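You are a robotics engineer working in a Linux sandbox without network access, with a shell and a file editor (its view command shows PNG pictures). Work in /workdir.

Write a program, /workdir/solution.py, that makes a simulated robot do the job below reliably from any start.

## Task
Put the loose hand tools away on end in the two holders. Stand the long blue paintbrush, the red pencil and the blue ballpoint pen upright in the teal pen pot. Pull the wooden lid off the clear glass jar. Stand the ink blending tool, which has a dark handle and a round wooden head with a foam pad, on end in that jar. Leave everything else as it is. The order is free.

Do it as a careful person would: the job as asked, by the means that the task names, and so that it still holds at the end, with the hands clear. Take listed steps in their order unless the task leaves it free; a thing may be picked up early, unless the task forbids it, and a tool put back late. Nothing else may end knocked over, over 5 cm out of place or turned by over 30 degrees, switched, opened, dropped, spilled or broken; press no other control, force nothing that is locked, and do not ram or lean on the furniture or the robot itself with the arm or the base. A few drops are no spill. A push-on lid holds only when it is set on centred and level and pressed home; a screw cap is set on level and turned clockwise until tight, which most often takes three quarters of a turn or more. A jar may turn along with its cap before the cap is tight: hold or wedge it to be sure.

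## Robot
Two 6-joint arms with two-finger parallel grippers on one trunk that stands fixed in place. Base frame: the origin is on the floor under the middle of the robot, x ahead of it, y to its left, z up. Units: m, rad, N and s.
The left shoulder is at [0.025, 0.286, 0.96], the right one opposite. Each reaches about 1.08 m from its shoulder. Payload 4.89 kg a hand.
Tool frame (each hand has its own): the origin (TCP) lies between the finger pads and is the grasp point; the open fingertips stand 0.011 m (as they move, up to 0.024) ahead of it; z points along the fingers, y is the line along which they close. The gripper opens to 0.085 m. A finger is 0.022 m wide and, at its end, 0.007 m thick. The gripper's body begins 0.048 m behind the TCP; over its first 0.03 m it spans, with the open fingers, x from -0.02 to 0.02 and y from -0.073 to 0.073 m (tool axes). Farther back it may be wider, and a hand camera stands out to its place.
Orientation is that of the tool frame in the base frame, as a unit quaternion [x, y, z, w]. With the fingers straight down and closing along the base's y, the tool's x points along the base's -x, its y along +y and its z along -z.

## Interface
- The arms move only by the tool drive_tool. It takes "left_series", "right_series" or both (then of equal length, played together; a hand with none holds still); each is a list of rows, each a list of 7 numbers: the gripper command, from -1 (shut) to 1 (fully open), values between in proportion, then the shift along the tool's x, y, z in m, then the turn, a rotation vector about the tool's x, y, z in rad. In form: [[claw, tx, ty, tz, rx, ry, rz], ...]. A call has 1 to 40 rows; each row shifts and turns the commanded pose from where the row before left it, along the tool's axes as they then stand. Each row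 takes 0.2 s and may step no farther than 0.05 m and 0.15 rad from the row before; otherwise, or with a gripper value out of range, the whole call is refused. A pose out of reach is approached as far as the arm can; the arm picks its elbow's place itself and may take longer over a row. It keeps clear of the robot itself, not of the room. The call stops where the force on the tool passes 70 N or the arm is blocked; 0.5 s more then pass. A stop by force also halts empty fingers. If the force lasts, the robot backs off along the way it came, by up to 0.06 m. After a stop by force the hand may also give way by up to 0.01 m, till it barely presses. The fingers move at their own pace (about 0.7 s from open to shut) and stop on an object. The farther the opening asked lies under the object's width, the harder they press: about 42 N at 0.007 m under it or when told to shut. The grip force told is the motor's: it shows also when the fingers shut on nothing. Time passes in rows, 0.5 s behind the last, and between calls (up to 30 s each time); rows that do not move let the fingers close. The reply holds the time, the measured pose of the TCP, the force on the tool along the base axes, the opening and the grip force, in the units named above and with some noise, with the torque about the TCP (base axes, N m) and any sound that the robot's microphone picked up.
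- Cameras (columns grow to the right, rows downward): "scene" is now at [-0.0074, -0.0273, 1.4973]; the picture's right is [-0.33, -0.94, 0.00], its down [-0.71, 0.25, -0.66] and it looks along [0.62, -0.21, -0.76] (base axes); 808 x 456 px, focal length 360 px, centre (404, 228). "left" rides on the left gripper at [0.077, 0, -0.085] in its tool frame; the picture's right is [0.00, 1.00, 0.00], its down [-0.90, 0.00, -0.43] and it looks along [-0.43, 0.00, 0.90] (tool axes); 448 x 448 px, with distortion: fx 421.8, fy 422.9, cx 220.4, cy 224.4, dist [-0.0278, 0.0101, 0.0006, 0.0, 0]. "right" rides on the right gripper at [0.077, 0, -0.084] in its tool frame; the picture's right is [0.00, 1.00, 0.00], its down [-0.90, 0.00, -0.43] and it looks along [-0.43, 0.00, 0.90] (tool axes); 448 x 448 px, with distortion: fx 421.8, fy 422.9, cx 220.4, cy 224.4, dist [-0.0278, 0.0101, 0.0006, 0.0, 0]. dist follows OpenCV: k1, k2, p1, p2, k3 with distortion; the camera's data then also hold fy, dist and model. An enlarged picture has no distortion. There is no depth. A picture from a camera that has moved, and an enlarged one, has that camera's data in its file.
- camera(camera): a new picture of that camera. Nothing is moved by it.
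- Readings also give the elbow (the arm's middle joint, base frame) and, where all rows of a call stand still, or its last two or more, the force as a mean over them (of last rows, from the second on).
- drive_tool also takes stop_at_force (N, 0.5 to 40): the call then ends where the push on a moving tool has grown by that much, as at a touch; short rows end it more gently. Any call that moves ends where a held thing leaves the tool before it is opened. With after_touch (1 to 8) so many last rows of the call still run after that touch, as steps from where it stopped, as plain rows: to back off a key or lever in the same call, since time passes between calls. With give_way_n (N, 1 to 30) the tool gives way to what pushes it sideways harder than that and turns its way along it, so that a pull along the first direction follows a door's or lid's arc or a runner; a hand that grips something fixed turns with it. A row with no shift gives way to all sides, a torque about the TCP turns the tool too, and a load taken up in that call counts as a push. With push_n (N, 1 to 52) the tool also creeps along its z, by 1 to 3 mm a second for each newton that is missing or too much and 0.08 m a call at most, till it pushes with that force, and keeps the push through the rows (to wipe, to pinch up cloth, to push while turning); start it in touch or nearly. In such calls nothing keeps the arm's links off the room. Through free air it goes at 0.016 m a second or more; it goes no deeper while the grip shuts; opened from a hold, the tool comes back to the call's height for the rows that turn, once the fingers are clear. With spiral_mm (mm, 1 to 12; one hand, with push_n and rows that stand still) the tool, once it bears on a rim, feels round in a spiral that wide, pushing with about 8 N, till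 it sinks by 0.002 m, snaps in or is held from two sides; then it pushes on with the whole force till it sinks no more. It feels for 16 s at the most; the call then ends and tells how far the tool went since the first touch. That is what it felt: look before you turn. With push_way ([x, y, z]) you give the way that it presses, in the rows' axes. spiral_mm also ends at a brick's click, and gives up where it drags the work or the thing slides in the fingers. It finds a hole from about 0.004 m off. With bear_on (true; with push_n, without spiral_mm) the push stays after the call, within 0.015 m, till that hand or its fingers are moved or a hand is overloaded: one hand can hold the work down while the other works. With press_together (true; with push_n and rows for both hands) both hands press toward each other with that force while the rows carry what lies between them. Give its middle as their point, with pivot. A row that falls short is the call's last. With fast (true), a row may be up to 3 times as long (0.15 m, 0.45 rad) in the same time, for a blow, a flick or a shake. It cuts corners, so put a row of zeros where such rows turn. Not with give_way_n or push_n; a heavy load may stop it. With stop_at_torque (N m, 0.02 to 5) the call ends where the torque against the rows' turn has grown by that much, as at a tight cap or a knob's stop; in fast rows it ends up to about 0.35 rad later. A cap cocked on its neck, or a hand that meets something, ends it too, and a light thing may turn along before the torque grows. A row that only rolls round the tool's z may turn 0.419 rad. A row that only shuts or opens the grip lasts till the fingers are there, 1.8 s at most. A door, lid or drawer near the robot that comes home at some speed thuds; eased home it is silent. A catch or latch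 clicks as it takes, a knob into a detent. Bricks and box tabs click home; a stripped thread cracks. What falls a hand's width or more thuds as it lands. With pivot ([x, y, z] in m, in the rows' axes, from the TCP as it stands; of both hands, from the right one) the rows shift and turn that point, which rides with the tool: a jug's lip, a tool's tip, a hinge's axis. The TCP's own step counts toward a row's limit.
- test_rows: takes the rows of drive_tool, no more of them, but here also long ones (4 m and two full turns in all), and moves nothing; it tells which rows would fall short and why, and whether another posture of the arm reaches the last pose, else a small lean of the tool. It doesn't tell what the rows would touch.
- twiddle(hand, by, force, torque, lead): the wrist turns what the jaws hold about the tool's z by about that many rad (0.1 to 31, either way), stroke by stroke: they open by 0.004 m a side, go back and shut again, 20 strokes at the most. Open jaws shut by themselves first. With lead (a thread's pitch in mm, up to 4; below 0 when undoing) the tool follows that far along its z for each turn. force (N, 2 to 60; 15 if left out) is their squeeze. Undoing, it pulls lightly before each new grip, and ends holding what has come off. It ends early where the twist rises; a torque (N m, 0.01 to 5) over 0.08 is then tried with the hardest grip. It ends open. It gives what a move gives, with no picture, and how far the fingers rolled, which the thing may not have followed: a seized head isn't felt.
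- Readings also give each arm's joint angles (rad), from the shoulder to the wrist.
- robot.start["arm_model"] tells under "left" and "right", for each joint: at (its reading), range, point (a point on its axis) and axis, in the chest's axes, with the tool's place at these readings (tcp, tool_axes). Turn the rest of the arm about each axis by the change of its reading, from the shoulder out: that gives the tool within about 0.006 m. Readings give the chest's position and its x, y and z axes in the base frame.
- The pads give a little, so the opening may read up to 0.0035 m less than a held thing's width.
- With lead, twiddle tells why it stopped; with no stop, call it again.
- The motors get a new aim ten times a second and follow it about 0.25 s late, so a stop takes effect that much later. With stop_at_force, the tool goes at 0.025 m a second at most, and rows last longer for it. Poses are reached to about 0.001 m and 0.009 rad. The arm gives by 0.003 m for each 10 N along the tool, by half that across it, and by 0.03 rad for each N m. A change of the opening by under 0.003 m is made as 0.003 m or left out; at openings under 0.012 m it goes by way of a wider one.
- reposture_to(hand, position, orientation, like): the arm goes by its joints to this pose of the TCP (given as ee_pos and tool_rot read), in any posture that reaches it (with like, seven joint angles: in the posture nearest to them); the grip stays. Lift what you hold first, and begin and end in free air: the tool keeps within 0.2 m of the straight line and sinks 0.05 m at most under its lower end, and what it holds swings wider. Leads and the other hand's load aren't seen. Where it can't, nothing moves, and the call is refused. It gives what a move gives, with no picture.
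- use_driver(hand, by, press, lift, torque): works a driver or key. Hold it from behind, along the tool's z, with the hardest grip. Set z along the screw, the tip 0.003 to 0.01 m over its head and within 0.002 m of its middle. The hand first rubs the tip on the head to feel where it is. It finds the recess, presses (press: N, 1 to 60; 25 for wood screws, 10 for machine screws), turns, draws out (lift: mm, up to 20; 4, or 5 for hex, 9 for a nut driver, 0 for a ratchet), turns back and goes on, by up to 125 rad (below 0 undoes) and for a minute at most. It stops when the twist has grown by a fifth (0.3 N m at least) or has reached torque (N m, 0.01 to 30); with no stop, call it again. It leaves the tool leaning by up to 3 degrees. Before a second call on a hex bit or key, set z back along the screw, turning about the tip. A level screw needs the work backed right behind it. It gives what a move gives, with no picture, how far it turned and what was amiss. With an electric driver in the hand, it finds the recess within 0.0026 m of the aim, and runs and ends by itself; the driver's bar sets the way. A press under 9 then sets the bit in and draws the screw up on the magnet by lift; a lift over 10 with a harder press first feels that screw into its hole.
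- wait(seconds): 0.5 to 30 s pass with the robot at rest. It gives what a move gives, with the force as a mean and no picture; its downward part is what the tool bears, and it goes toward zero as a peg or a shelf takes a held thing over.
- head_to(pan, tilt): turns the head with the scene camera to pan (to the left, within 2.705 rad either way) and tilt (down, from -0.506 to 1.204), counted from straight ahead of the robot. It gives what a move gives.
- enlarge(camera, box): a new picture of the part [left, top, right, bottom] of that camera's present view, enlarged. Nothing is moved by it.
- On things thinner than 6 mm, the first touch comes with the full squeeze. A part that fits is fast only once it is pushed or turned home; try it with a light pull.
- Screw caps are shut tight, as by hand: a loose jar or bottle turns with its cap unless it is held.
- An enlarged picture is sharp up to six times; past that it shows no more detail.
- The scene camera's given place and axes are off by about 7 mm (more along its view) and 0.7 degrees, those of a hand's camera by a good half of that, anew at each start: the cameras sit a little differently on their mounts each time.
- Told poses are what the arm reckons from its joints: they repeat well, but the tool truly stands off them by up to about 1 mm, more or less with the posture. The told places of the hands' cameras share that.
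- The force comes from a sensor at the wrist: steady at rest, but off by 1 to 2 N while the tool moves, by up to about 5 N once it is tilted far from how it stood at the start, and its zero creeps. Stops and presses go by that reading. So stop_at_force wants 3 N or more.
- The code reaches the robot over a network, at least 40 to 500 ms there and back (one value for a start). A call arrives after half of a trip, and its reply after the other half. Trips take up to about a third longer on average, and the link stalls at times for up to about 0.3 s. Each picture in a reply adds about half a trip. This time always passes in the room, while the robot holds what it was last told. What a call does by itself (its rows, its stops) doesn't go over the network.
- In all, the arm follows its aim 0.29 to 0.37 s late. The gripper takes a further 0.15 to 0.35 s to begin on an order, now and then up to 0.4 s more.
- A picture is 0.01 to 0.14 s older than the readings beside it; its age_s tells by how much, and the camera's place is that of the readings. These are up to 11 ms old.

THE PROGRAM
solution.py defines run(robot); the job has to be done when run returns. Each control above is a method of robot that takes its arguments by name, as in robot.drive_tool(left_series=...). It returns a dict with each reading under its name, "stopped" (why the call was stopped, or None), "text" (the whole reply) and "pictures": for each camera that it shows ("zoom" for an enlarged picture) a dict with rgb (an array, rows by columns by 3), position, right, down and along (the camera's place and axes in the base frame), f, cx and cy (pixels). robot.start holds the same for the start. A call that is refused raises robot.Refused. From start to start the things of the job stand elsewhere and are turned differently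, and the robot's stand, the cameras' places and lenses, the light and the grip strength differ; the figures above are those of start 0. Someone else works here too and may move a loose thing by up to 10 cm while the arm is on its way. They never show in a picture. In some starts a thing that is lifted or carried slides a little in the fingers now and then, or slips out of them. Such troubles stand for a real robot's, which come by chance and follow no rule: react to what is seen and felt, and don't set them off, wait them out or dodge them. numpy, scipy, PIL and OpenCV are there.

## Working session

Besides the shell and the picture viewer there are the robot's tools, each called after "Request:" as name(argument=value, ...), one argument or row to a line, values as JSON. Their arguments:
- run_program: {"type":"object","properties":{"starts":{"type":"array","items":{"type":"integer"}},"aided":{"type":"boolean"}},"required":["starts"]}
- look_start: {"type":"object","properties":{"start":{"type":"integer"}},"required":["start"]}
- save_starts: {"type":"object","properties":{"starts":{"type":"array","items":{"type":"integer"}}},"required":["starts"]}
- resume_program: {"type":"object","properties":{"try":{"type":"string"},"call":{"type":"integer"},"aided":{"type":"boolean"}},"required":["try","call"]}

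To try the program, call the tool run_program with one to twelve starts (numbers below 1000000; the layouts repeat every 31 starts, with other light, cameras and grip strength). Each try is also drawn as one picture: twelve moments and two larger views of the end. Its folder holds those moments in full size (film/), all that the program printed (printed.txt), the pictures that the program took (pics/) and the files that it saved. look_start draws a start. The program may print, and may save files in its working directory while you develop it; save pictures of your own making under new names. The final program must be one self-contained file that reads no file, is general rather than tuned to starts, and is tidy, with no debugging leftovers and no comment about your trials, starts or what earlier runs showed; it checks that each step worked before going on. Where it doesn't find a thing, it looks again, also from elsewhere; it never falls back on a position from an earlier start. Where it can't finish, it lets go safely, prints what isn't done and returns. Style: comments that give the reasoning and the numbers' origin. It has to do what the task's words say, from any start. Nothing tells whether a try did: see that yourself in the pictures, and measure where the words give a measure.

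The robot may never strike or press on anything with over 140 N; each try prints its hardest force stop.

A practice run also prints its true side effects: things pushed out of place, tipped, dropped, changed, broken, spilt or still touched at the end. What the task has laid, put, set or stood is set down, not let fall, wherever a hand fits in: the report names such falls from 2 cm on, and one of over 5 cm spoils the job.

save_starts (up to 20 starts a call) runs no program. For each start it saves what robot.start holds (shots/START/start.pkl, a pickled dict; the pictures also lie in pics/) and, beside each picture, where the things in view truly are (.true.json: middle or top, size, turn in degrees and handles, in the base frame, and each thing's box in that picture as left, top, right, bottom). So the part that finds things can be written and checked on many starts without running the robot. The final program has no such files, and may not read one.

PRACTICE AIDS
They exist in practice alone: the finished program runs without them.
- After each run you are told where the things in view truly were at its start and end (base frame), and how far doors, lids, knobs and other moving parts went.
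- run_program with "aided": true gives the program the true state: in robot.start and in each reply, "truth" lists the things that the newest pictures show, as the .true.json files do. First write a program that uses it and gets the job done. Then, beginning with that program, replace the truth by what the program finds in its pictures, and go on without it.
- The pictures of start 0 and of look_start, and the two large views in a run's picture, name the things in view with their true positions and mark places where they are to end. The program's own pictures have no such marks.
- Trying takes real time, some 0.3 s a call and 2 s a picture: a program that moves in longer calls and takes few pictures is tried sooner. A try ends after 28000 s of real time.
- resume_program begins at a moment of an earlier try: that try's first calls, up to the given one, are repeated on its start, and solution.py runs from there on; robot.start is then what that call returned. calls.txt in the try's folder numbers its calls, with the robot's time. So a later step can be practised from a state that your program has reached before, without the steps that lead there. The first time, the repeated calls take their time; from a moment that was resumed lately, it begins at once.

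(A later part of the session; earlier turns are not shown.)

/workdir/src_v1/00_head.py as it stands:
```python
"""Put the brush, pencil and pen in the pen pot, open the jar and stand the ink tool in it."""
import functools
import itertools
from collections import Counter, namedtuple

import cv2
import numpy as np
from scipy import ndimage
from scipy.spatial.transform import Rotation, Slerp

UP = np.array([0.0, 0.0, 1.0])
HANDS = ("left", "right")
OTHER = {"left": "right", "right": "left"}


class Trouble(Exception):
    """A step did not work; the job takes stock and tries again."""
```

```bash
cd /workdir; cat src/70_job.py src/25_things.py src/00_head.py
```

```text
# ---------------------------------------------------------------------------------------------
# The job.
# ---------------------------------------------------------------------------------------------

class Job:
    """Surveys the table, does the next step that is still open, and so on until none is left."""

    MOST_TRIES = 7          # of one step
    SURVEY, LAST_LOOK = "survey the table", "take a last look at the holders"

    def __init__(self, robot):
        self.room = Room()
        self.rig = Rig(robot, self.room)
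        self.planner = Planner(self.rig)
        self.eyes = Eyes(self.rig, self.planner)
        self.held = {}              # by hand: the tool in it and its line in the hand's frame
        self.jar_home = None        # where the jar stood, as long as it has been carried off
        self.checked = False        # whether both holders were looked at since the last step

    # ----- Small moves

    def set_down(self, hand, pose, window):
        """Lower the hand until it touches, which has to be within a window round this pose."""
        touched = self.rig.feel(hand, shifted(pose, -window * UP), 2 * window)
        early = self.rig.pose(hand)[2, 3] - pose[2, 3]
        if not touched or early > window:
            raise Trouble(f"the {hand} hand met {'something too soon' if touched else 'nothing'} on its way down")

    def expect_grip(self, hand, width, what):
        """The pads give by up to 0.0035 m, and a tapered thing is gripped a little off its place."""
        if abs(self.rig.width(hand) - width) > min(0.006, 0.7 * width):
            raise Trouble(f"the {what} is not in the {hand} hand")

    def release(self, hand, opening):
        self.rig.grip(hand, opening)
        self.rig.load[hand] = EMPTY
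        self.held.pop(hand, None)

    def hold(self, hand, tool, held):
        self.held[hand] = tool, held
        self.rig.load[hand] = tool.spheres(held)

    # ----- The jar

    def enclose(self, hand, pose, run):
        """Slide the open fingers over the jar along their length, and grip.

        They clear it by only 0.0025 m a side. If one touches, the hand tries a little to the side.
        """
        for aside in (0, 0.002, -0.002, 0.004, -0.004):
            goal = shifted(pose, aside * pose[:3, 1])
            self.rig.glide(hand, backed(goal, run))
            if not self.rig.feel(hand, goal, run):
                self.rig.grip(hand, 0)
                self.expect_grip(hand, 2 * CAN_RADIUS, "jar")
                return
            self.rig.glide(hand, backed(goal, run))
        raise Trouble(f"the {hand} hand did not get round the jar")

    def take_jar(self, hand, grip):
        """Grip the jar or its lid from above. Returns the wrist's force from before."""
        planned = self.room.cans["jar"].centre
        self.rig.asked[hand] = FULL_OPENING
        self.rig.travel(hand, backed(grip, 0.085))
        seen = self.eyes.spot_can([self.eyes.snap(hand)], "jar", planned, 0.03)
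        if seen is None or flat_distance(seen, planned) > 0.015:
            raise Trouble("the jar is not where it was")
        shift = seen - planned
        empty = self.rig.force(hand)
        self.enclose(hand, shifted(grip, shift), 0.032 if self.room.jar_is_open() else 0.023)
        return empty

    def carry_jar(self, hand, way):
        """Carry the gripped jar low along a way and stand it at its end."""
        start, can = self.rig.pose(hand), self.room.cans["jar"]
        stations = [shifted(start, point - can.centre + LIFT * UP) for point in [can.centre, *way[1:]]]
        try:
            self.rig.glide(hand, stations[0], 0.1)
            path = np.concatenate([straight(a, b) for a, b in zip(stations, stations[1:])])
            if self.rig.follow(hand, path, 0.35):
                raise Trouble("carrying the jar was stopped")
            self.set_down(hand, shifted(stations[-1], -LIFT * UP), LIFT - 0.002)
            self.expect_grip(hand, 2 * CAN_RADIUS, "jar")
        finally:
            self.room.put_can("jar", can.centre + self.rig.pose(hand)[:3, 3] - start[:3, 3], can.bore < 0)

    def open_jar(self):
        rig, room = self.rig, self.room
        self.eyes.inspect("jar")
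        self.rig.park_both()
        if room.jar_is_open():
            return
        plan = self.planner.opening()
        if plan is None:
            raise Trouble("the hands cannot both get at the jar")
        top, side = plan.top_hand, OTHER[plan.top_hand]
        empty = self.take_jar(top, plan.grip)
        if len(plan.way) > 1:
            if self.jar_home is None:
                self.jar_home = room.cans["jar"].centre
            self.carry_jar(top, plan.way)
        centre = room.cans["jar"].centre
        side_grip = shifted(plan.side, centre - plan.way[-1])
        rig.asked[side] = FULL_OPENING
        rig.travel(side, backed(side_grip, SIDE_RUN))
        self.enclose(side, side_grip, 0.045)

        grip = rig.pose(top)
        self.eyes.lid_pulled = True
        rig.glide(top, shifted(grip, PULL * UP), 0.08)
        self.expect_grip(top, 2 * CAN_RADIUS, "lid")
        self.release(side, FULL_OPENING)
        rig.glide(side, backed(rig.pose(side), SIDE_RUN))
        # The lid weighs 0.5 N, and 3.3 N with the jar hanging from it.
        if empty[2] - rig.force(top)[2] > 1.9:
            raise Trouble("the lid did not come off")
        room.put_can("jar", centre)
        rig.park(side)
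        self.lay_lid(top, grip, plan.way)

    def lay_lid(self, hand, grip, way):
        """`grip` is the pose in which the hand held the lid on the jar. The jar's way back stays free."""
        rig, centre = self.rig, self.room.cans["jar"].centre
        middle = centre + (HEIGHT["closed jar"] - HEIGHT["lid"] / 2) * UP
        ring = to_local(grip, middle + (CAN_RADIUS - HEIGHT["lid"] / 2) * heading(circle(8)))
        rig.load[hand] = np.column_stack([ring, np.full(len(ring), HEIGHT["lid"] / 2)])
        home = [] if self.jar_home is None else [self.jar_home]
        rest = self.planner.lid_rest(hand, grip, centre, home + way + [centre])
        if rest is None:
            raise Trouble("there is no place for the lid")
        rig.travel(hand, shifted(rest, 0.06 * UP), 0.5)
        self.set_down(hand, rest, 0.012)
        self.expect_grip(hand, 2 * CAN_RADIUS, "lid")
        self.room.put_can("lid", to_base(rig.pose(hand), ring.mean(0)))
        self.release(hand, FULL_OPENING)
        rig.glide(hand, backed(rig.pose(hand), 0.05))

    def return_jar(self):
        self.eyes.inspect("jar")
        self.rig.park_both()
        if flat_distance(self.room.cans["jar"].centre, self.jar_home) > 0.02:
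            plan = self.planner.jar_move(self.room.cans["jar"].centre, self.jar_home)
            if plan is None:
                raise Trouble("there is no way back for the jar")
            hand, grip, way = plan
            self.take_jar(hand, grip)
            self.carry_jar(hand, way)
            self.release(hand, FULL_OPENING)
            self.rig.glide(hand, backed(self.rig.pose(hand), 0.06))
        self.jar_home = None

    # ----- The tools

    def look_again(self, hand, tool, line):
        """The line of a tool on the table, as seen by the hand that is about to take it."""
        line, score = find_again(self.eyes.snap(hand), tool, line)
        if score < LEAST_PART_FIT:
            raise Trouble(f"the {tool.name} is not where it was")
        return line

    def pick(self, tool, pinch):
        """Pinch a lying tool off the table and lift it."""
        rig, hand, line = self.rig, pinch.hand, self.room.tools[tool.name][1]
        opening, width = working_opening(tool, pinch.along), 2 * tool.radius(pinch.along)
        rig.asked[hand] = opening
        rig.travel(hand, shifted(pick_pose(tool, line, pinch), HOVER * UP))
        line = self.look_again(hand, tool, line)
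        pose = pick_pose(tool, line, pinch)
        rig.glide(hand, shifted(pose, (HOVER - 0.01) * UP))
        # The table is felt for. The fingers then rise by as much as they grow in closing, and 0.001 m.
        rise = (tip_ahead(width) - tip_ahead(opening)) * np.cos(pinch.tilt) + 0.001
        self.set_down(hand, shifted(pose, -rise * UP), 0.005)
        rig.glide(hand, shifted(pose, max(rig.pose(hand)[2, 3] + rise - pose[2, 3], 0) * UP), 0.1)
        rig.grip(hand, 0)
        self.expect_grip(hand, width, tool.name)
        self.hold(hand, tool, line_to_local(pose, line))
        del self.room.tools[tool.name]
        rig.glide(hand, shifted(pose, 0.03 * UP), 0.2)
        self.expect_grip(hand, width, tool.name)

    def take(self, tool, taking, pinch=None):
        """Take a tool deep between the pads: from the other hand's pinch, or else from where it stands."""
        rig, (hand, hold, roll), giver = self.rig, taking, OTHER[taking.hand]
        line = line_to_base(rig.pose(giver), self.held[giver][1]) if pinch else self.room.tools[tool.name][1]
        opening = rig.asked[hand] = working_opening(tool, tool.grip)
        rig.travel(hand, backed(holding(line, hold, roll), TAKE_RUN))
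        # A pinched tool that is still there is within a few mm of its place. This hand sees it
        # nearly end on and could not tell that better.
        if pinch:
            self.expect_grip(giver, 2 * tool.radius(pinch.along), tool.name)
        elif tool.name not in self.room.inside(tool.holder):
            line = self.look_again(hand, tool, line)
        pose = holding(line, hold, roll)
        rig.glide(hand, backed(pose, TAKE_RUN - 0.01))
        try:
            if rig.feel(hand, pose, 0.005):
                raise Trouble(f"the fingers met something at the {tool.name}")
            rig.grip(hand, 0)
            self.expect_grip(hand, 2 * tool.radius(tool.grip), tool.name)
        except Trouble:
            rig.grip(hand, opening)
            rig.line(hand, backed(pose, TAKE_RUN), 0.2)
            raise
        self.hold(hand, tool, hold)
        if pinch:
            self.release(giver, working_opening(tool, pinch.along))
            rig.glide(giver, backed(rig.pose(giver), HOVER))
            rig.park(giver)
        else:
            clear = shifted(pose, self.planner.way_out(tool, line))
            del self.room.tools[tool.name]
            rig.glide(hand, shifted(pose, 0.005 * UP), 0.1)
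            rig.glide(hand, clear, 0.2)
        self.expect_grip(hand, 2 * tool.radius(tool.grip), tool.name)

    def grasp(self, tool):
        """Get a tool into a deep grip. Returns the hand, or None if it could only be laid in a freer place."""
        line = self.room.tools[tool.name][1]
        if stands(line):
            taking = self.planner.taking(tool, line)
            if taking:
                self.take(tool, taking)
                return taking.hand
        elif plan := self.planner.handover(tool, line):
            self.pick(tool, plan.pinch)
            self.rig.travel(plan.pinch.hand, plan.offer, 0.6)
            self.take(tool, plan.taking, plan.pinch)
            return plan.taking.hand
        elif pinches := self.planner.pinches(tool, line):
            self.pick(tool, pinches[0][1])
            self.let_go(pinches[0][1].hand)
            return None
        raise Trouble(f"no hand can take the {tool.name}")

    def insert(self, hand):
        """Stand the held tool in its holder."""
        rig, (tool, held) = self.rig, self.held[hand]
        width = rig.width(hand)
        plan = self.planner.insertion(hand, tool, held, rig.pose(hand))
        # The tool may slide on the way, or the holder be moved: look until a look changes little.
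        for _ in range(4):
            if not np.isfinite(plan.cost):
                raise Trouble(f"the {tool.name} cannot be brought into the {tool.holder}")
            rig.travel(hand, plan.above, 0.5)
            held = self.eyes.watch(hand, tool, held)
            self.hold(hand, tool, held)
            rig.park(OTHER[hand])
            plan = self.planner.insertion(hand, tool, held, rig.pose(hand), plan.choice)
            if np.isfinite(plan.cost) and len(straight(rig.pose(hand), plan.above)) < 5:
                break
        else:
            raise Trouble(f"the {tool.name} did not settle over the {tool.holder}")
        rig.glide(hand, plan.above)
        try:
            self.set_down(hand, plan.down, 0.025)
            self.expect_grip(hand, width, tool.name)
        except Trouble:
            rig.line(hand, plan.above, 0.2)
            raise
        # The touch tells where the floor is along the tool; it is leaned about that point.
        down = shifted(plan.down, (rig.pose(hand)[2, 3] - plan.down[2, 3] + 0.0005) * UP)
        leaned = plan.leaned @ np.linalg.inv(plan.down) @ down
        rig.glide(hand, leaned, 0.1)
        self.room.tools[tool.name] = tool, line_to_base(plan.leaned, held)
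        self.release(hand, release_opening(tool))
        rig.glide(hand, shifted(leaned, (plan.away - plan.leaned)[:3, 3]), 0.15)

    def put_away(self, tool):
        """Take a tool to its holder. One that has slid there is taken out and stood anew."""
        self.eyes.inspect(tool.holder)
        if tool.name in self.room.inside(tool.holder):
            self.eyes.check_holder(tool.holder)
        else:
            self.eyes.inspect(tool.name)
        self.rig.park_both()
        if not self.room.is_put_away(tool) and (hand := self.grasp(tool)):
            self.insert(hand)
            self.rig.park(hand)
            self.eyes.check_holder(tool.holder)

    # ----- The whole

    def let_go(self, hand):
        """Put down what a hand still holds, open it and draw it clear."""
        rig = self.rig
        if rig.asked[hand] == 0 and rig.width(hand) > 0.002:
            if hand in self.held:
                with contextlib.suppress(Trouble):      # failing that, it is put down where it is
                    rig.park(OTHER[hand])
                    pose = self.planner.laying(hand, *self.held[hand])
                    if pose is not None:
                        rig.travel(hand, shifted(pose, HOVER * UP), 0.5)
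            pose = rig.pose(hand)
            rig.feel(hand, shifted(pose, (TABLE - pose[2, 3]) * UP), 0.0)
        if rig.asked[hand] == 0:
            self.release(hand, min(rig.width(hand) + 0.012, FULL_OPENING))
        rig.draw_clear(hand)

    def check(self):
        for holder in ("jar", "pot"):
            self.eyes.check_holder(holder)
        self.checked = True

    def open_steps(self):
        """What is left to do, in the best order: a description, an action and whether it can be done now."""
        room, steps = self.room, []
        if self.eyes.head_shift is None:
            steps.append(("calibrate the cameras", self.eyes.align, True))
        for tool in TOOLS:
            if tool.name not in room.tools:         # hidden from the head; the arms must know to avoid it
                steps.append((f"find the {tool.name}", functools.partial(self.eyes.inspect, tool.name), True))
        if not room.jar_is_open():
            steps.append(("pull the lid off the jar", self.open_jar, True))
        if self.jar_home is not None:
            steps.append(("put the jar back in its place", self.return_jar, True))
        for tool in TOOLS:
            action = functools.partial(self.put_away, tool)
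            if tool.name not in room.inside(tool.holder):
                ready = room.jar_is_open() if tool.holder == "jar" else "pot" in room.cans
                steps.append((f"stand the {tool.name} in the {tool.holder}", action, ready))
            elif not room.is_put_away(tool):
                ready = self.planner.taking(*room.tools[tool.name]) is not None
                steps.append((f"straighten the {tool.name} in the {tool.holder}", action, ready))
        if not self.checked:
            steps.append((self.LAST_LOOK, self.check, True))
        return steps

    def work(self):
        tries, failures = Counter(), Counter()
        while failures[self.SURVEY] < self.MOST_TRIES:
            name = self.SURVEY
            try:
                self.rig.park_both()
                self.eyes.survey()
                steps = [step for step in self.open_steps() if step[2] and tries[step[0]] < self.MOST_TRIES]
                if not steps:
                    break
                # A step that keeps failing waits for the others, which may clear its way.
                name, action, _ = min(steps, key=lambda step: (step[0] == self.LAST_LOOK, failures[step[0]] // 3))
                tries[name] += 1
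                self.planner.whim, self.checked = 0.3 * failures[name], False
                action()
            except (Trouble, self.rig.robot.Refused) as trouble:
                print(f"Could not {name}: {trouble}")
                failures[name] += 1
                for hand in sorted(HANDS, key=lambda hand: hand in self.held):     # the empty one first
                    try:
                        self.let_go(hand)
                    except (Trouble, self.rig.robot.Refused) as more:
                        print(f"Could not free the {hand} hand: {more}")
        left = [name for name, _, _ in self.open_steps()]
        print("Not done: " + "; ".join(left) if left else "The job is done.")


def run(robot):
    Job(robot).work()
# ---------------------------------------------------------------------------------------------
# The things of the job. Their sizes were measured in close pictures; no place is assumed.
# ---------------------------------------------------------------------------------------------

TABLE = 0.76            # height of the table top
CAN_RADIUS = 0.04       # of pot, jar and lid alike
BORE = 0.0365           # inner radius of pot and jar
FLOOR = 0.004           # height of their floors
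HEIGHT = {"pot": 0.098, "jar": 0.094, "closed jar": 0.11, "lid": 0.026}
LID_RIM = 0.016         # the part of the lid that stands out of the jar; the rest is its plug

BLUE, RED, DARK, GREY, TEAL, LID_WOOD, NAVY, IN_VIEW = range(8)     # the layers of a picture

# Where a tool is: the end that goes down in the holder, and the way from there to its top.
Line = namedtuple("Line", "foot axis")
# An upright cylinder on the table. A solid one has a bore below 0.
Can = namedtuple("Can", "centre height bore")


def table_grid(low, high, step):
    """Points of the table between two corners, as rows by columns."""
    x, y = np.meshgrid(np.arange(low[0], high[0], step), np.arange(low[1], high[1], step), indexing="ij")
    return np.stack([x, y, np.full(x.shape, TABLE)], -1)


def on_table(xy):
    xy = np.asarray(xy, float)[..., :2]
    return np.concatenate([xy, np.full(xy.shape[:-1] + (1,), TABLE)], -1)


def line_to_base(pose, line):
    return Line(to_base(pose, line.foot), to_base(pose, line.axis) - pose[..., :3, 3])


def line_to_local(pose, line):
    return Line(to_local(pose, line.foot), to_local(pose, line.axis + pose[..., :3, 3]))


def stands(line):
    return bool(np.all(line.axis[..., 2] > 0.7))


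def part_of(lines, index):
    return Line(lines.foot[index], lines.axis[index])


class Tool:
    """A hand tool as a round body with bands of colour, given in mm from its foot.

    outline: rows of distance and radius. bands: rows of start, end, layer and weight, the main
    colour first. pinches: where one hand may pick it off the table, the best place first. grip: where the other takes it
    over, far enough up to stand it in the holder. depth: how far behind the fingertips that point
    then is (the pads are 37 mm long). slants: the angles that it may then make with the fingers.
    slope: how it lies.
    """

    def __init__(self, name, holder, outline, bands, pinches, grip, depth=16, slants=(0.55, 0.85), slope=0.0):
        self.name, self.holder, self.slope = name, holder, slope
        self.outline = np.array(outline) / 1000
        self.bands = [(start / 1000, end / 1000, layer, weight) for start, end, layer, weight in bands]
        self.pinches, self.grip, self.depth = np.array(pinches) / 1000, grip / 1000, depth / 1000
        self.slants = sorted({sign * slant for slant in slants for sign in (-1, 1)})
        self.length, self.girth = self.outline.max(0)
        self.colour = bands[0][2]

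    def radius(self, along):
        return np.interp(along, *self.outline.T)

    def point(self, line, along):
        return line.foot + np.asarray(along)[..., None] * line.axis

    def middle(self, line):
        return self.point(line, self.length / 2)

    def points(self, line, count=12):
        """Points along its axis; for a stack of lines, along the last axis but one."""
        return line.foot[..., None, :] + np.linspace(0, self.length, count)[:, None] * line.axis[..., None, :]

    def spheres(self, line):
        return np.column_stack([self.points(line), self.radius(np.linspace(0, self.length, 12))])

    def lying(self, middle, yaw):
        """The line of the tool at rest on the table."""
        axis = np.cos(self.slope) * heading(yaw) - np.sin(self.slope) * UP
        foot = np.asarray(middle) - self.length / 2 * axis
        foot[..., 2] = TABLE + self.girth
        return Line(foot, axis)


# The ink tool stands on its foam. It is shorter than the jar, so only fingers that come from above
# can put it in, and a deeper grip would bring their knuckles onto the rim. It lies on its head and the bulb of its handle, hence the slope.
INK = Tool("ink blending tool", "jar", [(0, 16), (27, 16), (29, 8), (38, 5.5), (68, 11.7), (76, 8), (79, 4)],
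           [(42, 78, BLUE, 1)], pinches=(16, 68), grip=68, depth=12, slants=(0.0, 0.15), slope=0.07)
# The pen goes in tip down, the pencil point up, and the brush bristles up, so that they are not bent.
PEN = Tool("pen", "pot", [(0, 1), (18, 4.7), (134, 4.8), (142, 3)],
           [(53, 134, BLUE, 1), (18, 53, DARK, 1), (5, 18, GREY, 0.7)], pinches=(48, 28, 66, 130), grip=122)
PENCIL = Tool("pencil", "pot", [(0, 3.5), (157, 3.8), (172, 0.5)],
              [(23, 157, RED, 1), (9, 23, GREY, 1)], pinches=(65, 35, 12, 100, 145), grip=138)
BRUSH = Tool("paintbrush", "pot", [(0, 1.6), (140, 4.5), (165, 4), (170, 3), (210, 3), (225, 1)],
             [(0, 165, BLUE, 1), (165, 196, GREY, 1)], pinches=(85, 55, 30, 140, 185), grip=155)

# From short to long, so that the hand is above what stands in the pot already.
TOOLS = (INK, PEN, PENCIL, BRUSH)


"""Put the brush, pencil and pen in the pen pot, open the jar and stand the ink tool in it."""
import contextlib
import functools
import itertools
from collections import Counter, defaultdict, namedtuple

import cv2
import numpy as np
from scipy import ndimage
from scipy.spatial.transform import Rotation, Slerp

UP = np.array([0.0, 0.0, 1.0])
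HANDS = ("left", "right")
OTHER = {"left": "right", "right": "left"}


class Trouble(Exception):
    """A step did not work; the job takes stock and tries again."""
```

```bash
cd /workdir; cat src/30_motion.py; cat dev/x12.py
```

```text
# ---------------------------------------------------------------------------------------------
# The room as the planner knows it, and the moves through it.
# ---------------------------------------------------------------------------------------------

CLUTTER = 0.05          # the mallet, the tallest thing near the bare strip, is 0.04 m high


def box_gap(beside, above):
    """The signed distance to a solid, from those to its side and to its top."""
    return np.hypot(np.maximum(beside, 0), np.maximum(above, 0)) + np.minimum(np.maximum(beside, above), 0)


class Room:
    """The table and what stands or lies on it."""

    def __init__(self):
        # The things of the job are on a bare strip between the table's front edge and the craft
        # things behind. Until the survey has measured both, all ahead counts as cluttered table.
        self.edge = self.back = 0.45
        self.cans = {}              # a Can for "pot", "jar" and, once it is off, "lid"
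        self.tools = {}             # a Tool and its Line by name

    def inside(self, holder):
        """The names of the tools that stand in a holder."""
        return [name for name, (tool, line) in self.tools.items() if tool.holder == holder and holder in self.cans
                and stands(line) and flat_distance(line.foot, self.cans[holder].centre) < CAN_RADIUS]

    def is_put_away(self, tool):
        """Whether a tool is upright in its holder. 0.4 rad is midway between a rod as it is left and one that has slid."""
        return tool.name in self.inside(tool.holder) and angle_between(self.tools[tool.name][1].axis, UP) < 0.4

    def put_can(self, name, centre, closed=False):
        """Enter a can's place. What stands in it has moved with it."""
        for inside in self.inside(name):
            tool, line = self.tools[inside]
            self.tools[inside] = tool, Line(line.foot + on_table(centre) - self.cans[name].centre, line.axis)
        solid = closed or name == "lid"
        self.cans[name] = Can(on_table(centre), HEIGHT["closed jar" if closed else name], -1 if solid else BORE)

    def jar_is_open(self):
        return "jar" in self.cans and self.cans["jar"].bore > 0

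    def ground_gap(self, centres):
        x, z = centres[..., 0], centres[..., 2] - TABLE
        return np.minimum(box_gap(self.edge - x, z), box_gap(self.back - x, z - CLUTTER))

    def things_gap(self, centres, ignore=()):
        gap = np.full(centres.shape[:-1], 1.0)
        for name, can in self.cans.items():
            if name not in ignore:
                out = flat_distance(centres, can.centre)
                beside = np.maximum(out - CAN_RADIUS, can.bore - out)
                gap = np.minimum(gap, box_gap(beside, centres[..., 2] - TABLE - can.height))
        for name, (tool, line) in self.tools.items():
            if name not in ignore:
                ends = tool.point(line, [tool.girth / 2, tool.length - tool.girth / 2])
                gap = np.minimum(gap, segment_distance(centres, *ends) - tool.girth)
        return gap

    def free_radius(self, points, ignore=()):
        """How far these points of the table are from the borders of the strip and all that is on it."""
        points = on_table(points) + 0.005 * UP
        gap = np.minimum(points[..., 0] - self.edge, self.back - points[..., 0])
        for name, can in self.cans.items():
            if name not in ignore:
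                gap = np.minimum(gap, flat_distance(points, can.centre) - CAN_RADIUS)
        return np.minimum(gap, self.things_gap(points, ignore))

    def region(self, near, reach):
        """The corners of the part within reach of a point where the job's things can be.

        That is the strip, as far to each side as the arms work, and the 0.1 m behind it that
        someone may have moved them to.
        """
        low, high = (self.edge - 0.01, -0.76), (self.back + 0.1, 0.5)
        near = np.clip(near[:2], low, high)
        return np.maximum(near - reach, low), np.minimum(near + reach, high)

    def spots(self, step):
        """A grid of points on the strip, as far to each side as the arms work in comfort."""
        return table_grid((self.edge + 0.05, -0.72), (self.back - 0.04, 0.46), step).reshape(-1, 3)


class Rig:
    """Both arms: their readings, what they hold, and planned moves."""

    ROW_SHIFT, ROW_TURN, MOST_ROWS = 0.045, 0.135, 40     # a tenth under drive_tool's limits
    MARGIN = 0.025                                        # kept to the room on free moves

    def __init__(self, robot, room):
        self.robot, self.room = robot, room
        self.reading = robot.start
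        chest = np.array(robot.start["chest position"])
        self.arms = {hand: Arm(robot.start["arm_model"][hand], chest) for hand in HANDS}
        self.asked = {hand: self.width(hand) for hand in HANDS}       # the opening asked for
        self.load = {hand: np.zeros((0, 4)) for hand in HANDS}        # held thing, as spheres
        self.random = np.random.default_rng(0)

    def pose(self, hand):
        pose = np.eye(4)
        pose[:3, :3] = Rotation.from_quat(self.reading[hand + "_tool_rot"]).as_matrix()
        pose[:3, 3] = self.reading[hand + "_ee_pos"]
        return pose

    def joints(self, hand):
        return np.array(self.reading[hand + "_joint angles"])[[0, 1, 3, 4, 5, 6]]

    def width(self, hand):
        return min(self.reading[hand + "_grip_width"], FULL_OPENING)

    def force(self, hand):
        return np.array(self.reading[hand + "_wrist_force"])

    def body(self, hand, loaded=True):
        """The spheres of an arm as it stands, with or without what it holds."""
        on_tool = np.vstack([gripper_spheres(self.width(hand))] + loaded * [self.load[hand]])
        return self.arms[hand].spheres(self.joints(hand), on_tool)

    def clearance(self, hand, q, opening=None, load=None, ignore=(), low=False, other=True):
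        """The least gap between the arm at these joint angles and anything else.

        `low` is for poses in which the fingers and the load are meant to be at the table.
        """
        load = self.load[hand] if load is None else load
        gripper = gripper_spheres(self.width(hand) if opening is None else opening)
        centres, radii = self.arms[hand].spheres(q, np.vstack([load, gripper]))
        first = len(load) + FINGER_SPHERES if low else 0
        gap = np.min(self.room.things_gap(centres, ignore) - radii, -1)
        gap = np.minimum(gap, (self.room.ground_gap(centres) - radii)[..., first:].min(-1))
        # The head lies within 0.2 m of the base's z, and the shoulders' beam reaches 0.17 m ahead.
        # Only the upper arm comes nearer. The hand has no business under the table top either.
        beam = box_gap(centres[..., 0] - 0.17, centres[..., 2] - 1.0)
        trunk = np.minimum(np.linalg.norm(centres[..., :2], axis=-1) - 0.2, beam) - radii
        on_tool = len(load) + len(gripper)
        gap = np.minimum(gap, np.minimum(trunk[..., :on_tool].min(-1), trunk[..., -WRIST_SPHERES:].min(-1)))
        gap = np.minimum(gap, centres[..., :on_tool, 2].min(-1) - TABLE + 0.02)
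        if other:
            gap = np.minimum(gap, spheres_gap(centres, radii, *self.body(OTHER[hand])))
        return gap

    def assess(self, hand, poses, **how):
        """Joint angles and clearance for poses; the clearance is -1 where out of reach."""
        q, reachable = self.arms[hand].inverse(poses)
        gap = np.full(reachable.shape, -1.0)
        if reachable.any():
            gap[reachable] = self.clearance(hand, q[reachable], **how)
        return q, gap

    def series(self, hand, rows):
        """Rows of shift and turn as the robot takes them, at the opening asked for."""
        claw = float(np.clip(2 * self.asked[hand] / FULL_OPENING - 1, -1, 1))
        return {hand + "_series": [[claw] + [float(value) for value in row] for row in rows]}

    def drive(self, hand, rows, **options):
        """Play rows of shift and turn. Returns why they were stopped, if they were."""
        for first in range(0, len(rows), self.MOST_ROWS):
            self.reading = self.robot.drive_tool(**self.series(hand, rows[first:first + self.MOST_ROWS]), **options)
            if self.reading["stopped"]:
                return self.reading["stopped"]
        return None

    def follow(self, hand, path, pace=1.0, **options):
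        """Go along a path of poses that starts where the hand is, easing in and out."""
        steps = np.linalg.norm(rows_along(path).reshape(-1, 2, 3), axis=-1) / [self.ROW_SHIFT, self.ROW_TURN]
        along = np.concatenate([[0], np.cumsum(steps.max(-1) / pace + 1e-9)])
        weights = [0.3, 0.7] + [1.0] * max(int(np.ceil(along[-1] - 2)), 0) + [0.7, 0.3]
        marks = np.minimum(np.cumsum([0] + weights) / sum(weights), 1) * along[-1]
        poses = np.tile(np.eye(4), (len(marks), 1, 1))
        poses[:, :3, 3] = np.stack([np.interp(marks, along, column) for column in path[:, :3, 3].T], -1)
        poses[:, :3, :3] = Slerp(along, Rotation.from_matrix(path[:, :3, :3]))(marks).as_matrix()
        return self.drive(hand, rows_along(poses), **options)

    def line(self, hand, goal, pace=1.0, **options):
        return self.follow(hand, straight(self.pose(hand), goal), pace, **options)

    def glide(self, hand, goal, pace=0.3):
        """Go straight to a pose where nothing should be in the way."""
        stopped = self.line(hand, goal, pace)
        if stopped:
            raise Trouble(f"the {hand} arm was stopped: {stopped}")

    def feel(self, hand, goal, last):
        """Go straight toward a pose, creeping over the last stretch. Tells if a touch stopped it.

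        The force reading is 2 N off in motion, so 5 N is the least that is surely a touch. A
        stop comes 0.35 s late, which at this creep is 0.002 m.
        """
        way = goal[:3, 3] - self.pose(hand)[:3, 3]
        if np.linalg.norm(way) > last + 0.003 and self.line(hand, shifted(goal, -last * unit(way)), 0.12,
                                                            stop_at_force=7):
            return True
        return bool(self.line(hand, goal, 0.025, stop_at_force=5))

    def grip(self, hand, opening):
        """Drive the fingers toward an opening and return the width that they stop at."""
        self.asked[hand] = opening
        self.drive(hand, np.zeros((2, 6)))
        return self.width(hand)

    def ways(self, hand, start, goal, ignore):
        """Paths of poses between two sets of joint angles that keep clear, the simplest first."""
        arm = self.arms[hand]
        ends = arm.forward(np.array([start, goal]))
        at_ends = self.clearance(hand, np.array([start, goal]), ignore=ignore)

        def through(*corners):
            return np.vstack([np.linspace(a, b, int(np.abs(b - a).max() / 0.025) + 2)[:-1]
                              for a, b in zip(corners, corners[1:])] + [corners[-1]])

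        def clear(*corners, over_table=True):
            q = through(*corners)
            path = arm.forward(q)
            # A load stays over the table if it can, so that a slip does not lose it.
            if len(self.load[hand]) and over_table:
                middle = self.load[hand][:, :3].mean(0)
                if to_base(path, middle)[:, 0].min() < min(self.room.edge + 0.04, *to_base(ends, middle)[:, 0]) - 0.005:
                    return False
            # Close to its ends a path may be as tight as they are.
            gone = np.linalg.norm(path[:, None, :3, 3] - ends[:, :3, 3], axis=-1)
            need = np.minimum(self.MARGIN, np.min(at_ends + 0.15 * gone, axis=1)) - 0.003
            return np.all(self.clearance(hand, q, ignore=ignore) >= need)

        def raised(q, by):
            pose = arm.forward(q)
            inward = unit((arm.base - pose[:3, 3]) * [1, 1, 0])
            vias, reachable = arm.inverse(shifted(pose, by * UP + np.outer([0, 0.05, 0.12], inward)))
            return list(vias[reachable][:1])

        simple = [[]]
        for by in (0.05, 0.1, 0.16, 0.24):
            first, last = raised(start, by), raised(goal, by)
            simple += [raised((start + goal) / 2, by), first, last, first + last]
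        yield from (arm.forward(through(start, *vias, goal)) for vias in simple if clear(start, *vias, goal))

        # Else a tree of clear ways grows from either end, toward chance postures, until they meet.
        trees = [[start]], [[goal]]
        for attempt in range(1500):
            own, other = trees[attempt % 2], trees[1 - attempt % 2]
            target = start + self.random.random() * (goal - start) + self.random.normal(0, 0.3 + attempt / 1500, 6)
            branch = min(own, key=lambda branch: np.linalg.norm(branch[-1] - target))
            node = branch[-1] + self.random.uniform(0.05, 0.6) * unit(target - branch[-1])
            node = np.clip(node, *arm.limits.T)
            check = functools.partial(clear, over_table=attempt < 700)
            if not check(branch[-1], node):
                continue
            own.append(branch + [node])
            meeting = min(other, key=lambda branch: np.linalg.norm(branch[-1] - node))
            if check(node, meeting[-1]):
                corners = (own[-1] + meeting[::-1])[::1 - 2 * (attempt % 2)]
                short = [0]
                while short[-1] < len(corners) - 1:         # cut the corners that can be cut
                    short.append(next(to for to in range(len(corners) - 1, 0, -1)
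                                      if to == short[-1] + 1 or check(corners[short[-1]], corners[to])))
                yield arm.forward(through(*(corners[index] for index in short)))

    def travel(self, hand, goal, pace=1.0, ignore=()):
        """Go to a pose through free air, by the first way that the robot too finds no fault with."""
        arm = self.arms[hand]
        start, (end, reachable) = arm.inverse(self.pose(hand))[0], arm.inverse(goal)
        for path in itertools.islice(self.ways(hand, start, end, ignore), 12 if reachable else 0):
            rows = rows_along(path[np.unique(np.linspace(0, len(path) - 1, self.MOST_ROWS).round().astype(int))])
            if "would fall short" not in self.robot.test_rows(**self.series(hand, rows))["text"]:
                break
        else:
            raise Trouble(f"no clear way for the {hand} arm")
        stopped = self.follow(hand, path, pace)
        if stopped:
            raise Trouble(f"the {hand} arm was stopped: {stopped}")
        miss = np.linalg.norm(self.pose(hand)[:3, 3] - goal[:3, 3])
        if miss > 0.02:
            raise Trouble(f"the {hand} arm fell {miss:.2f} m short")

    def park(self, hand):
        """Go to the side, where the arm is out of the head's view and the other arm's way."""
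        side = self.arms[hand].side
        goal = reaching(np.array([0.53, side * 0.49, 1.1]), np.pi + side * 0.4)
        if np.abs(self.pose(hand) - goal).max() > 0.04:
            self.travel(hand, goal)

    def park_both(self):
        """The arm that is in the other's way goes first."""
        try:
            self.park("left")
        except Trouble:
            self.park("right")
            self.park("left")
        self.park("right")

    def draw_clear(self, hand):
        """Go a short straight way, up or back along the fingers, whichever keeps clearest."""
        start = self.pose(hand)
        goals = [shifted(backed(start, back), up * UP) for back, up in ((0, 0.07), (0.08, 0), (0.06, 0.04), (0, 0))]
        gaps = [np.minimum(self.assess(hand, straight(start, goal))[1], 0.03) for goal in goals]
        self.line(hand, goals[np.argmax([gap.min() + gap.mean() for gap in gaps])], 0.2)


def spheres_gap(centres, radii, other_centres, other_radii):
    """The least gap between two sets of spheres, or between those of two stacks of sets."""
    squared = (dot(centres, centres)[..., None] + dot(other_centres, other_centres)[..., None, :]
               - 2 * centres @ np.swapaxes(other_centres, -1, -2))
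    return np.min(np.sqrt(np.maximum(squared, 0)) - radii[:, None] - other_radii, axis=(-1, -2))



import json
def run(robot):
    global FOOT_OUT, RIM_GAP
    for l in (JOB, SPY, OUT): l.clear()
    spy = Spy(robot); SPY.append(spy); job = Job(spy); JOB.append(job); rig,room,eyes=job.rig,job.room,job.eyes
    rnd=np.random.default_rng(int(abs(true_c('pot')[1])*1e4)); rec=[]; cur={}
    def tr(n): t=spy.T[TRUE_NAME[n]]; return t['centre']+[t['yaw']]
    rel=job.release
    def release(hand,o):
        if BRUSH.name in room.inside('pot') and hand in job.held:
            spy.note(robot.camera(camera=hand)); l=room.tools[BRUSH.name][1]
            cur.update(pot0=list(room.cans['pot'].centre),pot1=tr('pot'),b1=tr('paintbrush'),foot=list(l.foot),axis=list(l.axis),y=list(rig.pose(hand)[:3,1]),z=list(rig.pose(hand)[:3,2]))
        rel(hand,o)
    job.release=release
    room.is_put_away=lambda t:False
    ch=eyes.check_holder; fresh=[0]
    def check(h):
        if not fresh[0]: ch(h)
        fresh[0]=0
    eyes.check_holder=check
    k=rnd.integers(6); t0=time.time()
    while time.time()-t0<1700:
        try:
            if eyes.head_shift is None or BRUSH.name not in room.inside('pot'):
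                fresh[0]=0; rig.park_both(); eyes.survey()
                if eyes.head_shift is None: eyes.align(); continue
            FOOT_OUT,RIM_GAP=GRID[k%len(GRID)]; cur.clear(); job.planner.whim=.3
            job.put_away(BRUSH); fresh[0]=1
            if cur: k+=1; rec.append(dict(cur,e=FOOT_OUT,gap=RIM_GAP,pot2=tr('pot'),b2=tr('paintbrush')))
        except Trouble as e:
            fresh[0]=0; say('TROUBLE',e)
            for h in sorted(HANDS,key=lambda h:h in job.held):
                with contextlib.suppress(Trouble): job.let_go(h)
    json.dump(rec,open('rec.json','w'))
    open('trace.txt', 'w').write('\n'.join(OUT) + '\n'); pickle.dump(spy.log, open('log.pkl', 'wb'))
GRID=[(e,g) for g in (.0015,-.0025) for e in (.011,.017,.023)]
```

```bash
cd /workdir; cat src/60_eyes.py
```

```text
# ---------------------------------------------------------------------------------------------
# Looking. The head surveys the table; the hands' cameras measure what is about to be touched.
# ---------------------------------------------------------------------------------------------

# How each can is seen, and the least score that counts. The thresholds, here and for the tools,
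# lie midway between the fits of the real things and the best fits anywhere else on the table.
# The pot's glossy wall mirrors the table up to about 0.07 m.
CAN_FITS = {
    "pot": (functools.partial(can_fit, layer=TEAL, bottom=0, top=HEIGHT["pot"], sure=0.07), 0.42),
    "closed jar": (functools.partial(can_fit, layer=LID_WOOD, bottom=HEIGHT["jar"], top=HEIGHT["closed jar"]), 0.5),
    "lid": (functools.partial(can_fit, layer=LID_WOOD, bottom=HEIGHT["lid"] - LID_RIM, top=HEIGHT["lid"]), 0.5),
    "jar": (glass_fit, 0.62)}
LEAST_TOOL_FIT = 0.55
LEAST_PART_FIT = 0.4        # for a tool that is partly hidden, by the fingers or by its holder

TABLE_MIDDLE, ANYWHERE = np.array([0.8, -0.12, TABLE]), 2.0
TOOL_NAMED = {tool.name: tool for tool in TOOLS}


def corners(centre, reach, height):
    return centre + np.array(list(itertools.product((-reach, reach), (-reach, reach), (0, height))))


class Eyes:
    """Takes the pictures and keeps the room up to date."""

    def __init__(self, rig, planner):
        self.rig, self.planner, self.robot, self.room = rig, planner, rig.robot, rig.room
        self.mount = {}                 # the measured shift and turn of each hand's camera (tool axes)
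        self.woods = defaultdict(list)  # the table's colour in each picture of each camera
        self.head = None                # the scene camera's geometry
        self.head_shift = None          # the measured error in its place
        self.lid_pulled = False         # until then, the jar is found by its lid

    def develop(self, camera, data, *corrections):
        """Each camera's first pictures are of the bare table, and most later ones show much of it."""
        self.woods[camera].append(wood_colour(data["rgb"]))
        return Picture(data, np.median(self.woods[camera], 0), *corrections)

    def snap(self, hand):
        shift, turn = self.mount.get(hand, np.zeros((2, 3))) @ self.rig.pose(hand)[:3, :3].T
        return self.develop(hand, self.robot.camera(camera=hand)["pictures"][hand], shift, turn)

    def zoom(self, points):
        """An enlarged picture from the head that shows these points."""
        if self.head is None:
            self.rig.reading = self.robot.head_to(pan=-0.1, tilt=0.8)
            self.head = Camera(self.robot.camera(camera="scene")["pictures"]["scene"])
        pixels, size = self.head.project(points), self.head.size
        half = size / 2 * np.clip(np.max(np.ptp(pixels, axis=0) / size), 1 / 6, 1)
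        middle = np.clip((pixels.min(0) + pixels.max(0)) / 2, half, size - half)
        box = [int(value) for value in (*(middle - half), *(middle + half))]
        data = self.robot.enlarge(camera="scene", box=box)["pictures"]["zoom"]
        return self.develop("scene", data, 0 if self.head_shift is None else self.head_shift)

    # ----- Reading pictures

    def fit_can(self, pictures, kind, near, reach):
        """The centre of a can within reach of a point, or None."""
        fit, least = CAN_FITS[kind]
        taken = [can.centre for name, can in self.room.cans.items() if name not in kind]

        def score(picture, centres):
            return fit(picture, centres) * np.prod([flat_distance(centres, other) > 0.06 for other in taken], 0)

        centre, best = max((find_centre(picture, score, *self.room.region(near, reach)) for picture in pictures),
                           key=lambda entry: entry[1])
        return centre if best >= least else None

    def spot_can(self, pictures, name, near, reach):
        """Like fit_can; for the jar it also notes whether the lid is on."""
        if name == "jar" and self.lid_pulled and "lid" not in self.room.cans:
            self.lid_pulled = self.fit_can(pictures, "closed jar", self.room.cans["jar"].centre, 0.015) is None
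        closed = name == "jar" and not self.lid_pulled
        centre = self.fit_can(pictures, "closed jar" if closed else name, near, reach)
        if centre is not None:
            self.room.put_can(name, centre, closed)
        return centre

    def spot_tools(self, pictures, near, reach):
        """The lines of the tools that are loose within reach of a point, by name.

        Three of them are blue. The surest fit goes first and claims its pixels.
        """
        def claim(tool, line):
            for picture in pictures:
                picture.erase(tool, line)

        def best_fit(tool):
            finders = [find_lying] + [find_standing] * (tool.holder == "jar")
            region = self.room.region(near, reach)
            return max((find(picture, tool, *region) for picture in pictures for find in finders),
                       key=lambda entry: entry[1])

        for picture, can in itertools.product(pictures, self.room.cans.values()):
            picture.hide(silhouette(picture, can.centre, 0, can.height)[0])
        placed = self.room.inside("pot") + self.room.inside("jar")
        for name in placed:
            claim(*self.room.tools[name])
        fits, found = {tool: best_fit(tool) for tool in TOOLS if tool.name not in placed}, {}
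        while fits:
            tool = max(fits, key=lambda tool: fits[tool][1])
            line, score = fits.pop(tool)
            if score < LEAST_TOOL_FIT:
                break
            found[tool.name] = line
            claim(tool, line)
            for other, (other_line, _) in fits.items():
                if other_line is not None and flat_distance(other.middle(other_line), tool.middle(line)) < 0.15:
                    fits[other] = best_fit(other)
        return found

    def spot(self, picture, name, near, reach):
        """Find a thing within reach of a point and enter it in the room. Returns its middle, or None."""
        if name not in TOOL_NAMED:
            return None if self.spot_can([picture], name, near, reach) is None else self.middle(name)
        line = self.spot_tools([picture], near, reach).get(name)
        if line is None:
            return None
        self.room.tools[name] = TOOL_NAMED[name], line
        return self.middle(name)

    def middle(self, name):
        if name in self.room.tools:
            tool, line = self.room.tools[name]
            return tool.middle(line)
        if name in self.room.cans:
            return self.room.cans[name].centre + 0.75 * self.room.cans[name].height * UP
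        return None

    # ----- From the head

    def measure_strip(self, picture):
        """Find the table's front edge, and where the bare wood behind it ends."""
        grid = table_grid((0.45, -0.4), (1.1, 0.1), 0.002)
        # Against the top, the floor is 0.35 as light and the table's front face 0.7.
        first = int(np.argmax(np.median(picture.sample(picture.light[None], 0, grid), 1) > 0.85))
        self.room.edge = grid[first, 0, 0]
        covered = np.mean(picture.sample(picture.wood[None], 0, grid), 1) < 0.4
        covered[:first + 60] = False
        self.room.back = grid[np.argmax(covered) if covered.any() else -1, 0, 0] - 0.015

    def survey(self):
        """Look the whole table over. The arms have to be parked."""
        tiles = [self.zoom(corners(TABLE_MIDDLE + [0, side * 0.38, 0], 0.3, 0.0)) for side in (-1, 0, 1)]
        self.measure_strip(tiles[1])
        for name in ("pot", "jar", "lid"):
            known = self.room.cans.get(name)
            if name == "lid" and not self.lid_pulled:
                continue
            # The head sees places up to 0.02 m off. Within that, a can stays where it was measured.
            if known is None or self.spot_can(tiles, name, known.centre, 0.03) is None:
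                self.spot_can(tiles, name, TABLE_MIDDLE, ANYWHERE)
            elif flat_distance(self.room.cans[name].centre, known.centre) < 0.02:
                self.room.put_can(name, known.centre, name == "jar" and not self.lid_pulled)
        for name, line in self.spot_tools(tiles, TABLE_MIDDLE, ANYWHERE).items():
            self.room.tools[name] = TOOL_NAMED[name], line

    def align(self):
        """Calibrate both hands' cameras, and the head's against them by the place of the pot."""
        for hand in HANDS:
            if hand not in self.mount:
                self.calibrate(hand)
                self.rig.park(hand)
        before = self.room.cans.get("pot")
        self.inspect("pot")
        self.rig.park_both()
        centre = self.room.cans["pot"].centre
        after = self.fit_can([self.zoom(corners(centre, 0.2, 0.1))], "pot", centre, 0.06)
        if after is None or before is None or flat_distance(after, before.centre) > 0.01:
            raise Trouble("the pot did not stay in its place")
        self.head_shift = centre - after
        self.room.cans = {"pot": self.room.cans["pot"]}

    # ----- From the hands

    def aim(self, hands, points, distances, slants, ignore=(), extra=None):
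        """Bring one of these hands to where its camera shows the points. Returns which, or None."""
        options = [(*self.planner.viewpoint(hand, points, distances, slants, ignore, extra), hand) for hand in hands]
        _, pose, hand = min(options, key=lambda option: option[0])
        if pose is None:
            return None
        if OTHER[hand] in hands:
            self.rig.park(OTHER[hand])
        self.rig.asked[hand] = FULL_OPENING
        self.rig.travel(hand, pose)
        return hand

    def calibrate(self, hand):
        """Measure how a hand's camera sits, from six looks all round a bare part of the table."""
        spots = self.room.spots(0.02)
        cans = [can.centre for can in self.room.cans.values()]
        apart = np.min([flat_distance(spots, centre) for centre in cans] + [np.full(len(spots), 0.2)], 0)
        handy = np.array([self.room.edge + 0.14, 0.7 * self.rig.arms[hand].base[1]])
        spot = spots[np.argmax(2 * apart - flat_distance(spots, handy))]
        grid = table_grid((self.room.edge + 0.02, spot[1] - 0.22), (self.room.back, spot[1] + 0.22), 0.001)
        views = []
        for index, azimuth in enumerate(circle(6) + 0.5):
            if self.aim([hand], corners(spot, 0.05, 0.02), [(0.27, 0.4)[index % 2]], (SQUINT, 0.6),
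                        extra=lambda sights: -3 * unit(sights[:, :2]) @ heading(azimuth)[:2]):
                picture = self.snap(hand)
                # The jar and its lid have the wood's colour too, but do not lie in its plane.
                rays = (picture.position - grid) / (picture.position[2] - TABLE)
                clear = [flat_distance(grid + height * rays, centre) > 0.075
                         for centre in cans for height in (0, 0.055, 0.11)]
                views.append((picture, self.rig.pose(hand)[:3, :3], np.all(clear, 0).astype(np.float32)))
        mount, agreement = find_mount(views, grid) if len(views) > 2 else (None, 0)
        if agreement < 0.3:
            raise Trouble(f"the {hand} camera's views of the table do not agree")
        self.mount[hand] = mount

    def inspect(self, name):
        """Measure a thing from close by. If it is not where it was, search the table for it."""
        known = self.middle(name)
        sweep = list(table_grid((self.room.edge + 0.12, -0.62), (self.room.edge + 0.5, 0.5), 0.26).reshape(-1, 3))
        sweep.sort(key=lambda point: flat_distance(point, TABLE_MIDDLE if known is None else known))
        for _ in range(16):
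            if known is not None:
                tool, line = self.room.tools.get(name, (None, None))
                points = tool.points(line) if tool else corners(on_table(known), 0.03, HEIGHT["pot"])
                distance = 0.16 + 0.75 * tool.length if tool else 0.27
                # A standing tool shows its colours only from the side.
                slants = (0.8, 1.0) if tool and stands(line) else (SQUINT, 0.15, 0.6, 0.85)
                hand = self.aim(HANDS, points, (distance, distance + 0.08), slants, [name] + self.room.inside(name))
                near = known
            elif sweep:
                near = sweep.pop(0)
                hand = self.aim(HANDS, corners(near, 0.1, 0.02), (0.42, 0.5), (0.15, SQUINT, 0.6, 0.85))
            else:
                break
            close = known is not None
            known = self.spot(self.snap(hand), name, near, 0.2) if hand else None
            if close and known is not None and flat_distance(known, near) < 0.04:
                return
        self.room.tools.pop(name, None)
        tool = TOOL_NAMED.get(name)
        holder = tool and self.room.cans.get(tool.holder)
        if not holder or holder.bore < 0:
            raise Trouble(f"the {name} was not found")
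        # A tool that is nowhere on the table may have slipped from the hand into its holder.
        self.room.tools[name] = tool, Line(holder.centre + FLOOR * UP, UP)
        self.check_holder(tool.holder)

    def sides(self, hands, points, distances, ignore, extra=None):
        """Pictures of these points from the side: from the hands, each from a new direction, and the head."""
        used = []

        def cost(sights):
            repeats = sum(np.clip(1 - angle_between(sights, sight), 0, 1) for sight in used)
            return 3 * repeats + (extra(sights) if extra else 0)

        for _ in range(3):
            hand = self.aim(hands, points, distances, (0.9, 1.1, 1.3), ignore, cost)
            if hand:
                picture = self.snap(hand)
                used.append(points.mean(0) - picture.position)
                yield picture
        yield self.zoom(np.vstack([points - 0.1, points + 0.1]))

    def watch(self, hand, tool, held):
        """Find the holder, and the tool that a hand holds over it. Returns its line in that hand's frame."""
        pose, holder = self.rig.pose(hand), self.room.cans[tool.holder]
        free = tool.grip - tool.depth - 0.005       # this much of it is out of the fingers
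        points = np.vstack([tool.point(line_to_base(pose, held), np.linspace(0, free - 0.01, 8)),
                            corners(holder.centre, 0.025, holder.height)])
        # It swings between the pads, which shows only from the side that they close along.
        for picture in self.sides([OTHER[hand]], points, (0.42, 0.5), [tool.holder] + self.room.inside(tool.holder),
                                  lambda sights: 3 * (1 - np.abs(sights @ pose[:3, 1]))):
            centre = self.fit_can([picture], tool.holder, holder.centre, 0.12)
            if centre is None:
                continue
            if flat_distance(centre, self.room.cans[tool.holder].centre) > 0.008:    # else it is known better from above
                self.room.put_can(tool.holder, centre)
            for name in self.room.inside(tool.holder):
                picture.erase(*self.room.tools[name])
            seen, score = find_held(picture, tool, pose, held, (-1, free))
            if score >= LEAST_PART_FIT:
                return seen
        raise Trouble(f"the {tool.name} and the {tool.holder} were not both seen")

    def check_holder(self, holder):
        """See that the tools entered as standing in a holder do, and strike out those that do not."""
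        names = sorted(self.room.inside(holder), key=lambda name: -TOOL_NAMED[name].length)
        if not names:
            return
        centre, doubted = self.room.cans[holder].centre, set(names)
        points = np.vstack([corners(centre, 0.025, HEIGHT[holder])]
                           + [tool.points(line) for tool, line in map(self.room.tools.get, names)])
        views = self.sides(HANDS, points, (0.34, 0.42), [holder] + names)
        # One view would leave the depth open. The longest tool shows most, and claims its pixels first.
        while doubted and (pictures := list(itertools.islice(views, 2))):
            for tool, expected in map(self.room.tools.get, names):
                line, score = find_upright(pictures, tool, centre, expected)
                if score >= LEAST_PART_FIT:
                    self.room.tools[tool.name] = tool, line
                    doubted.discard(tool.name)
                    for picture in pictures:
                        picture.erase(tool, line)
        for name in doubted:
            del self.room.tools[name]
        if doubted:
            raise Trouble(f"not seen in the {holder}: {', '.join(doubted)}")
```

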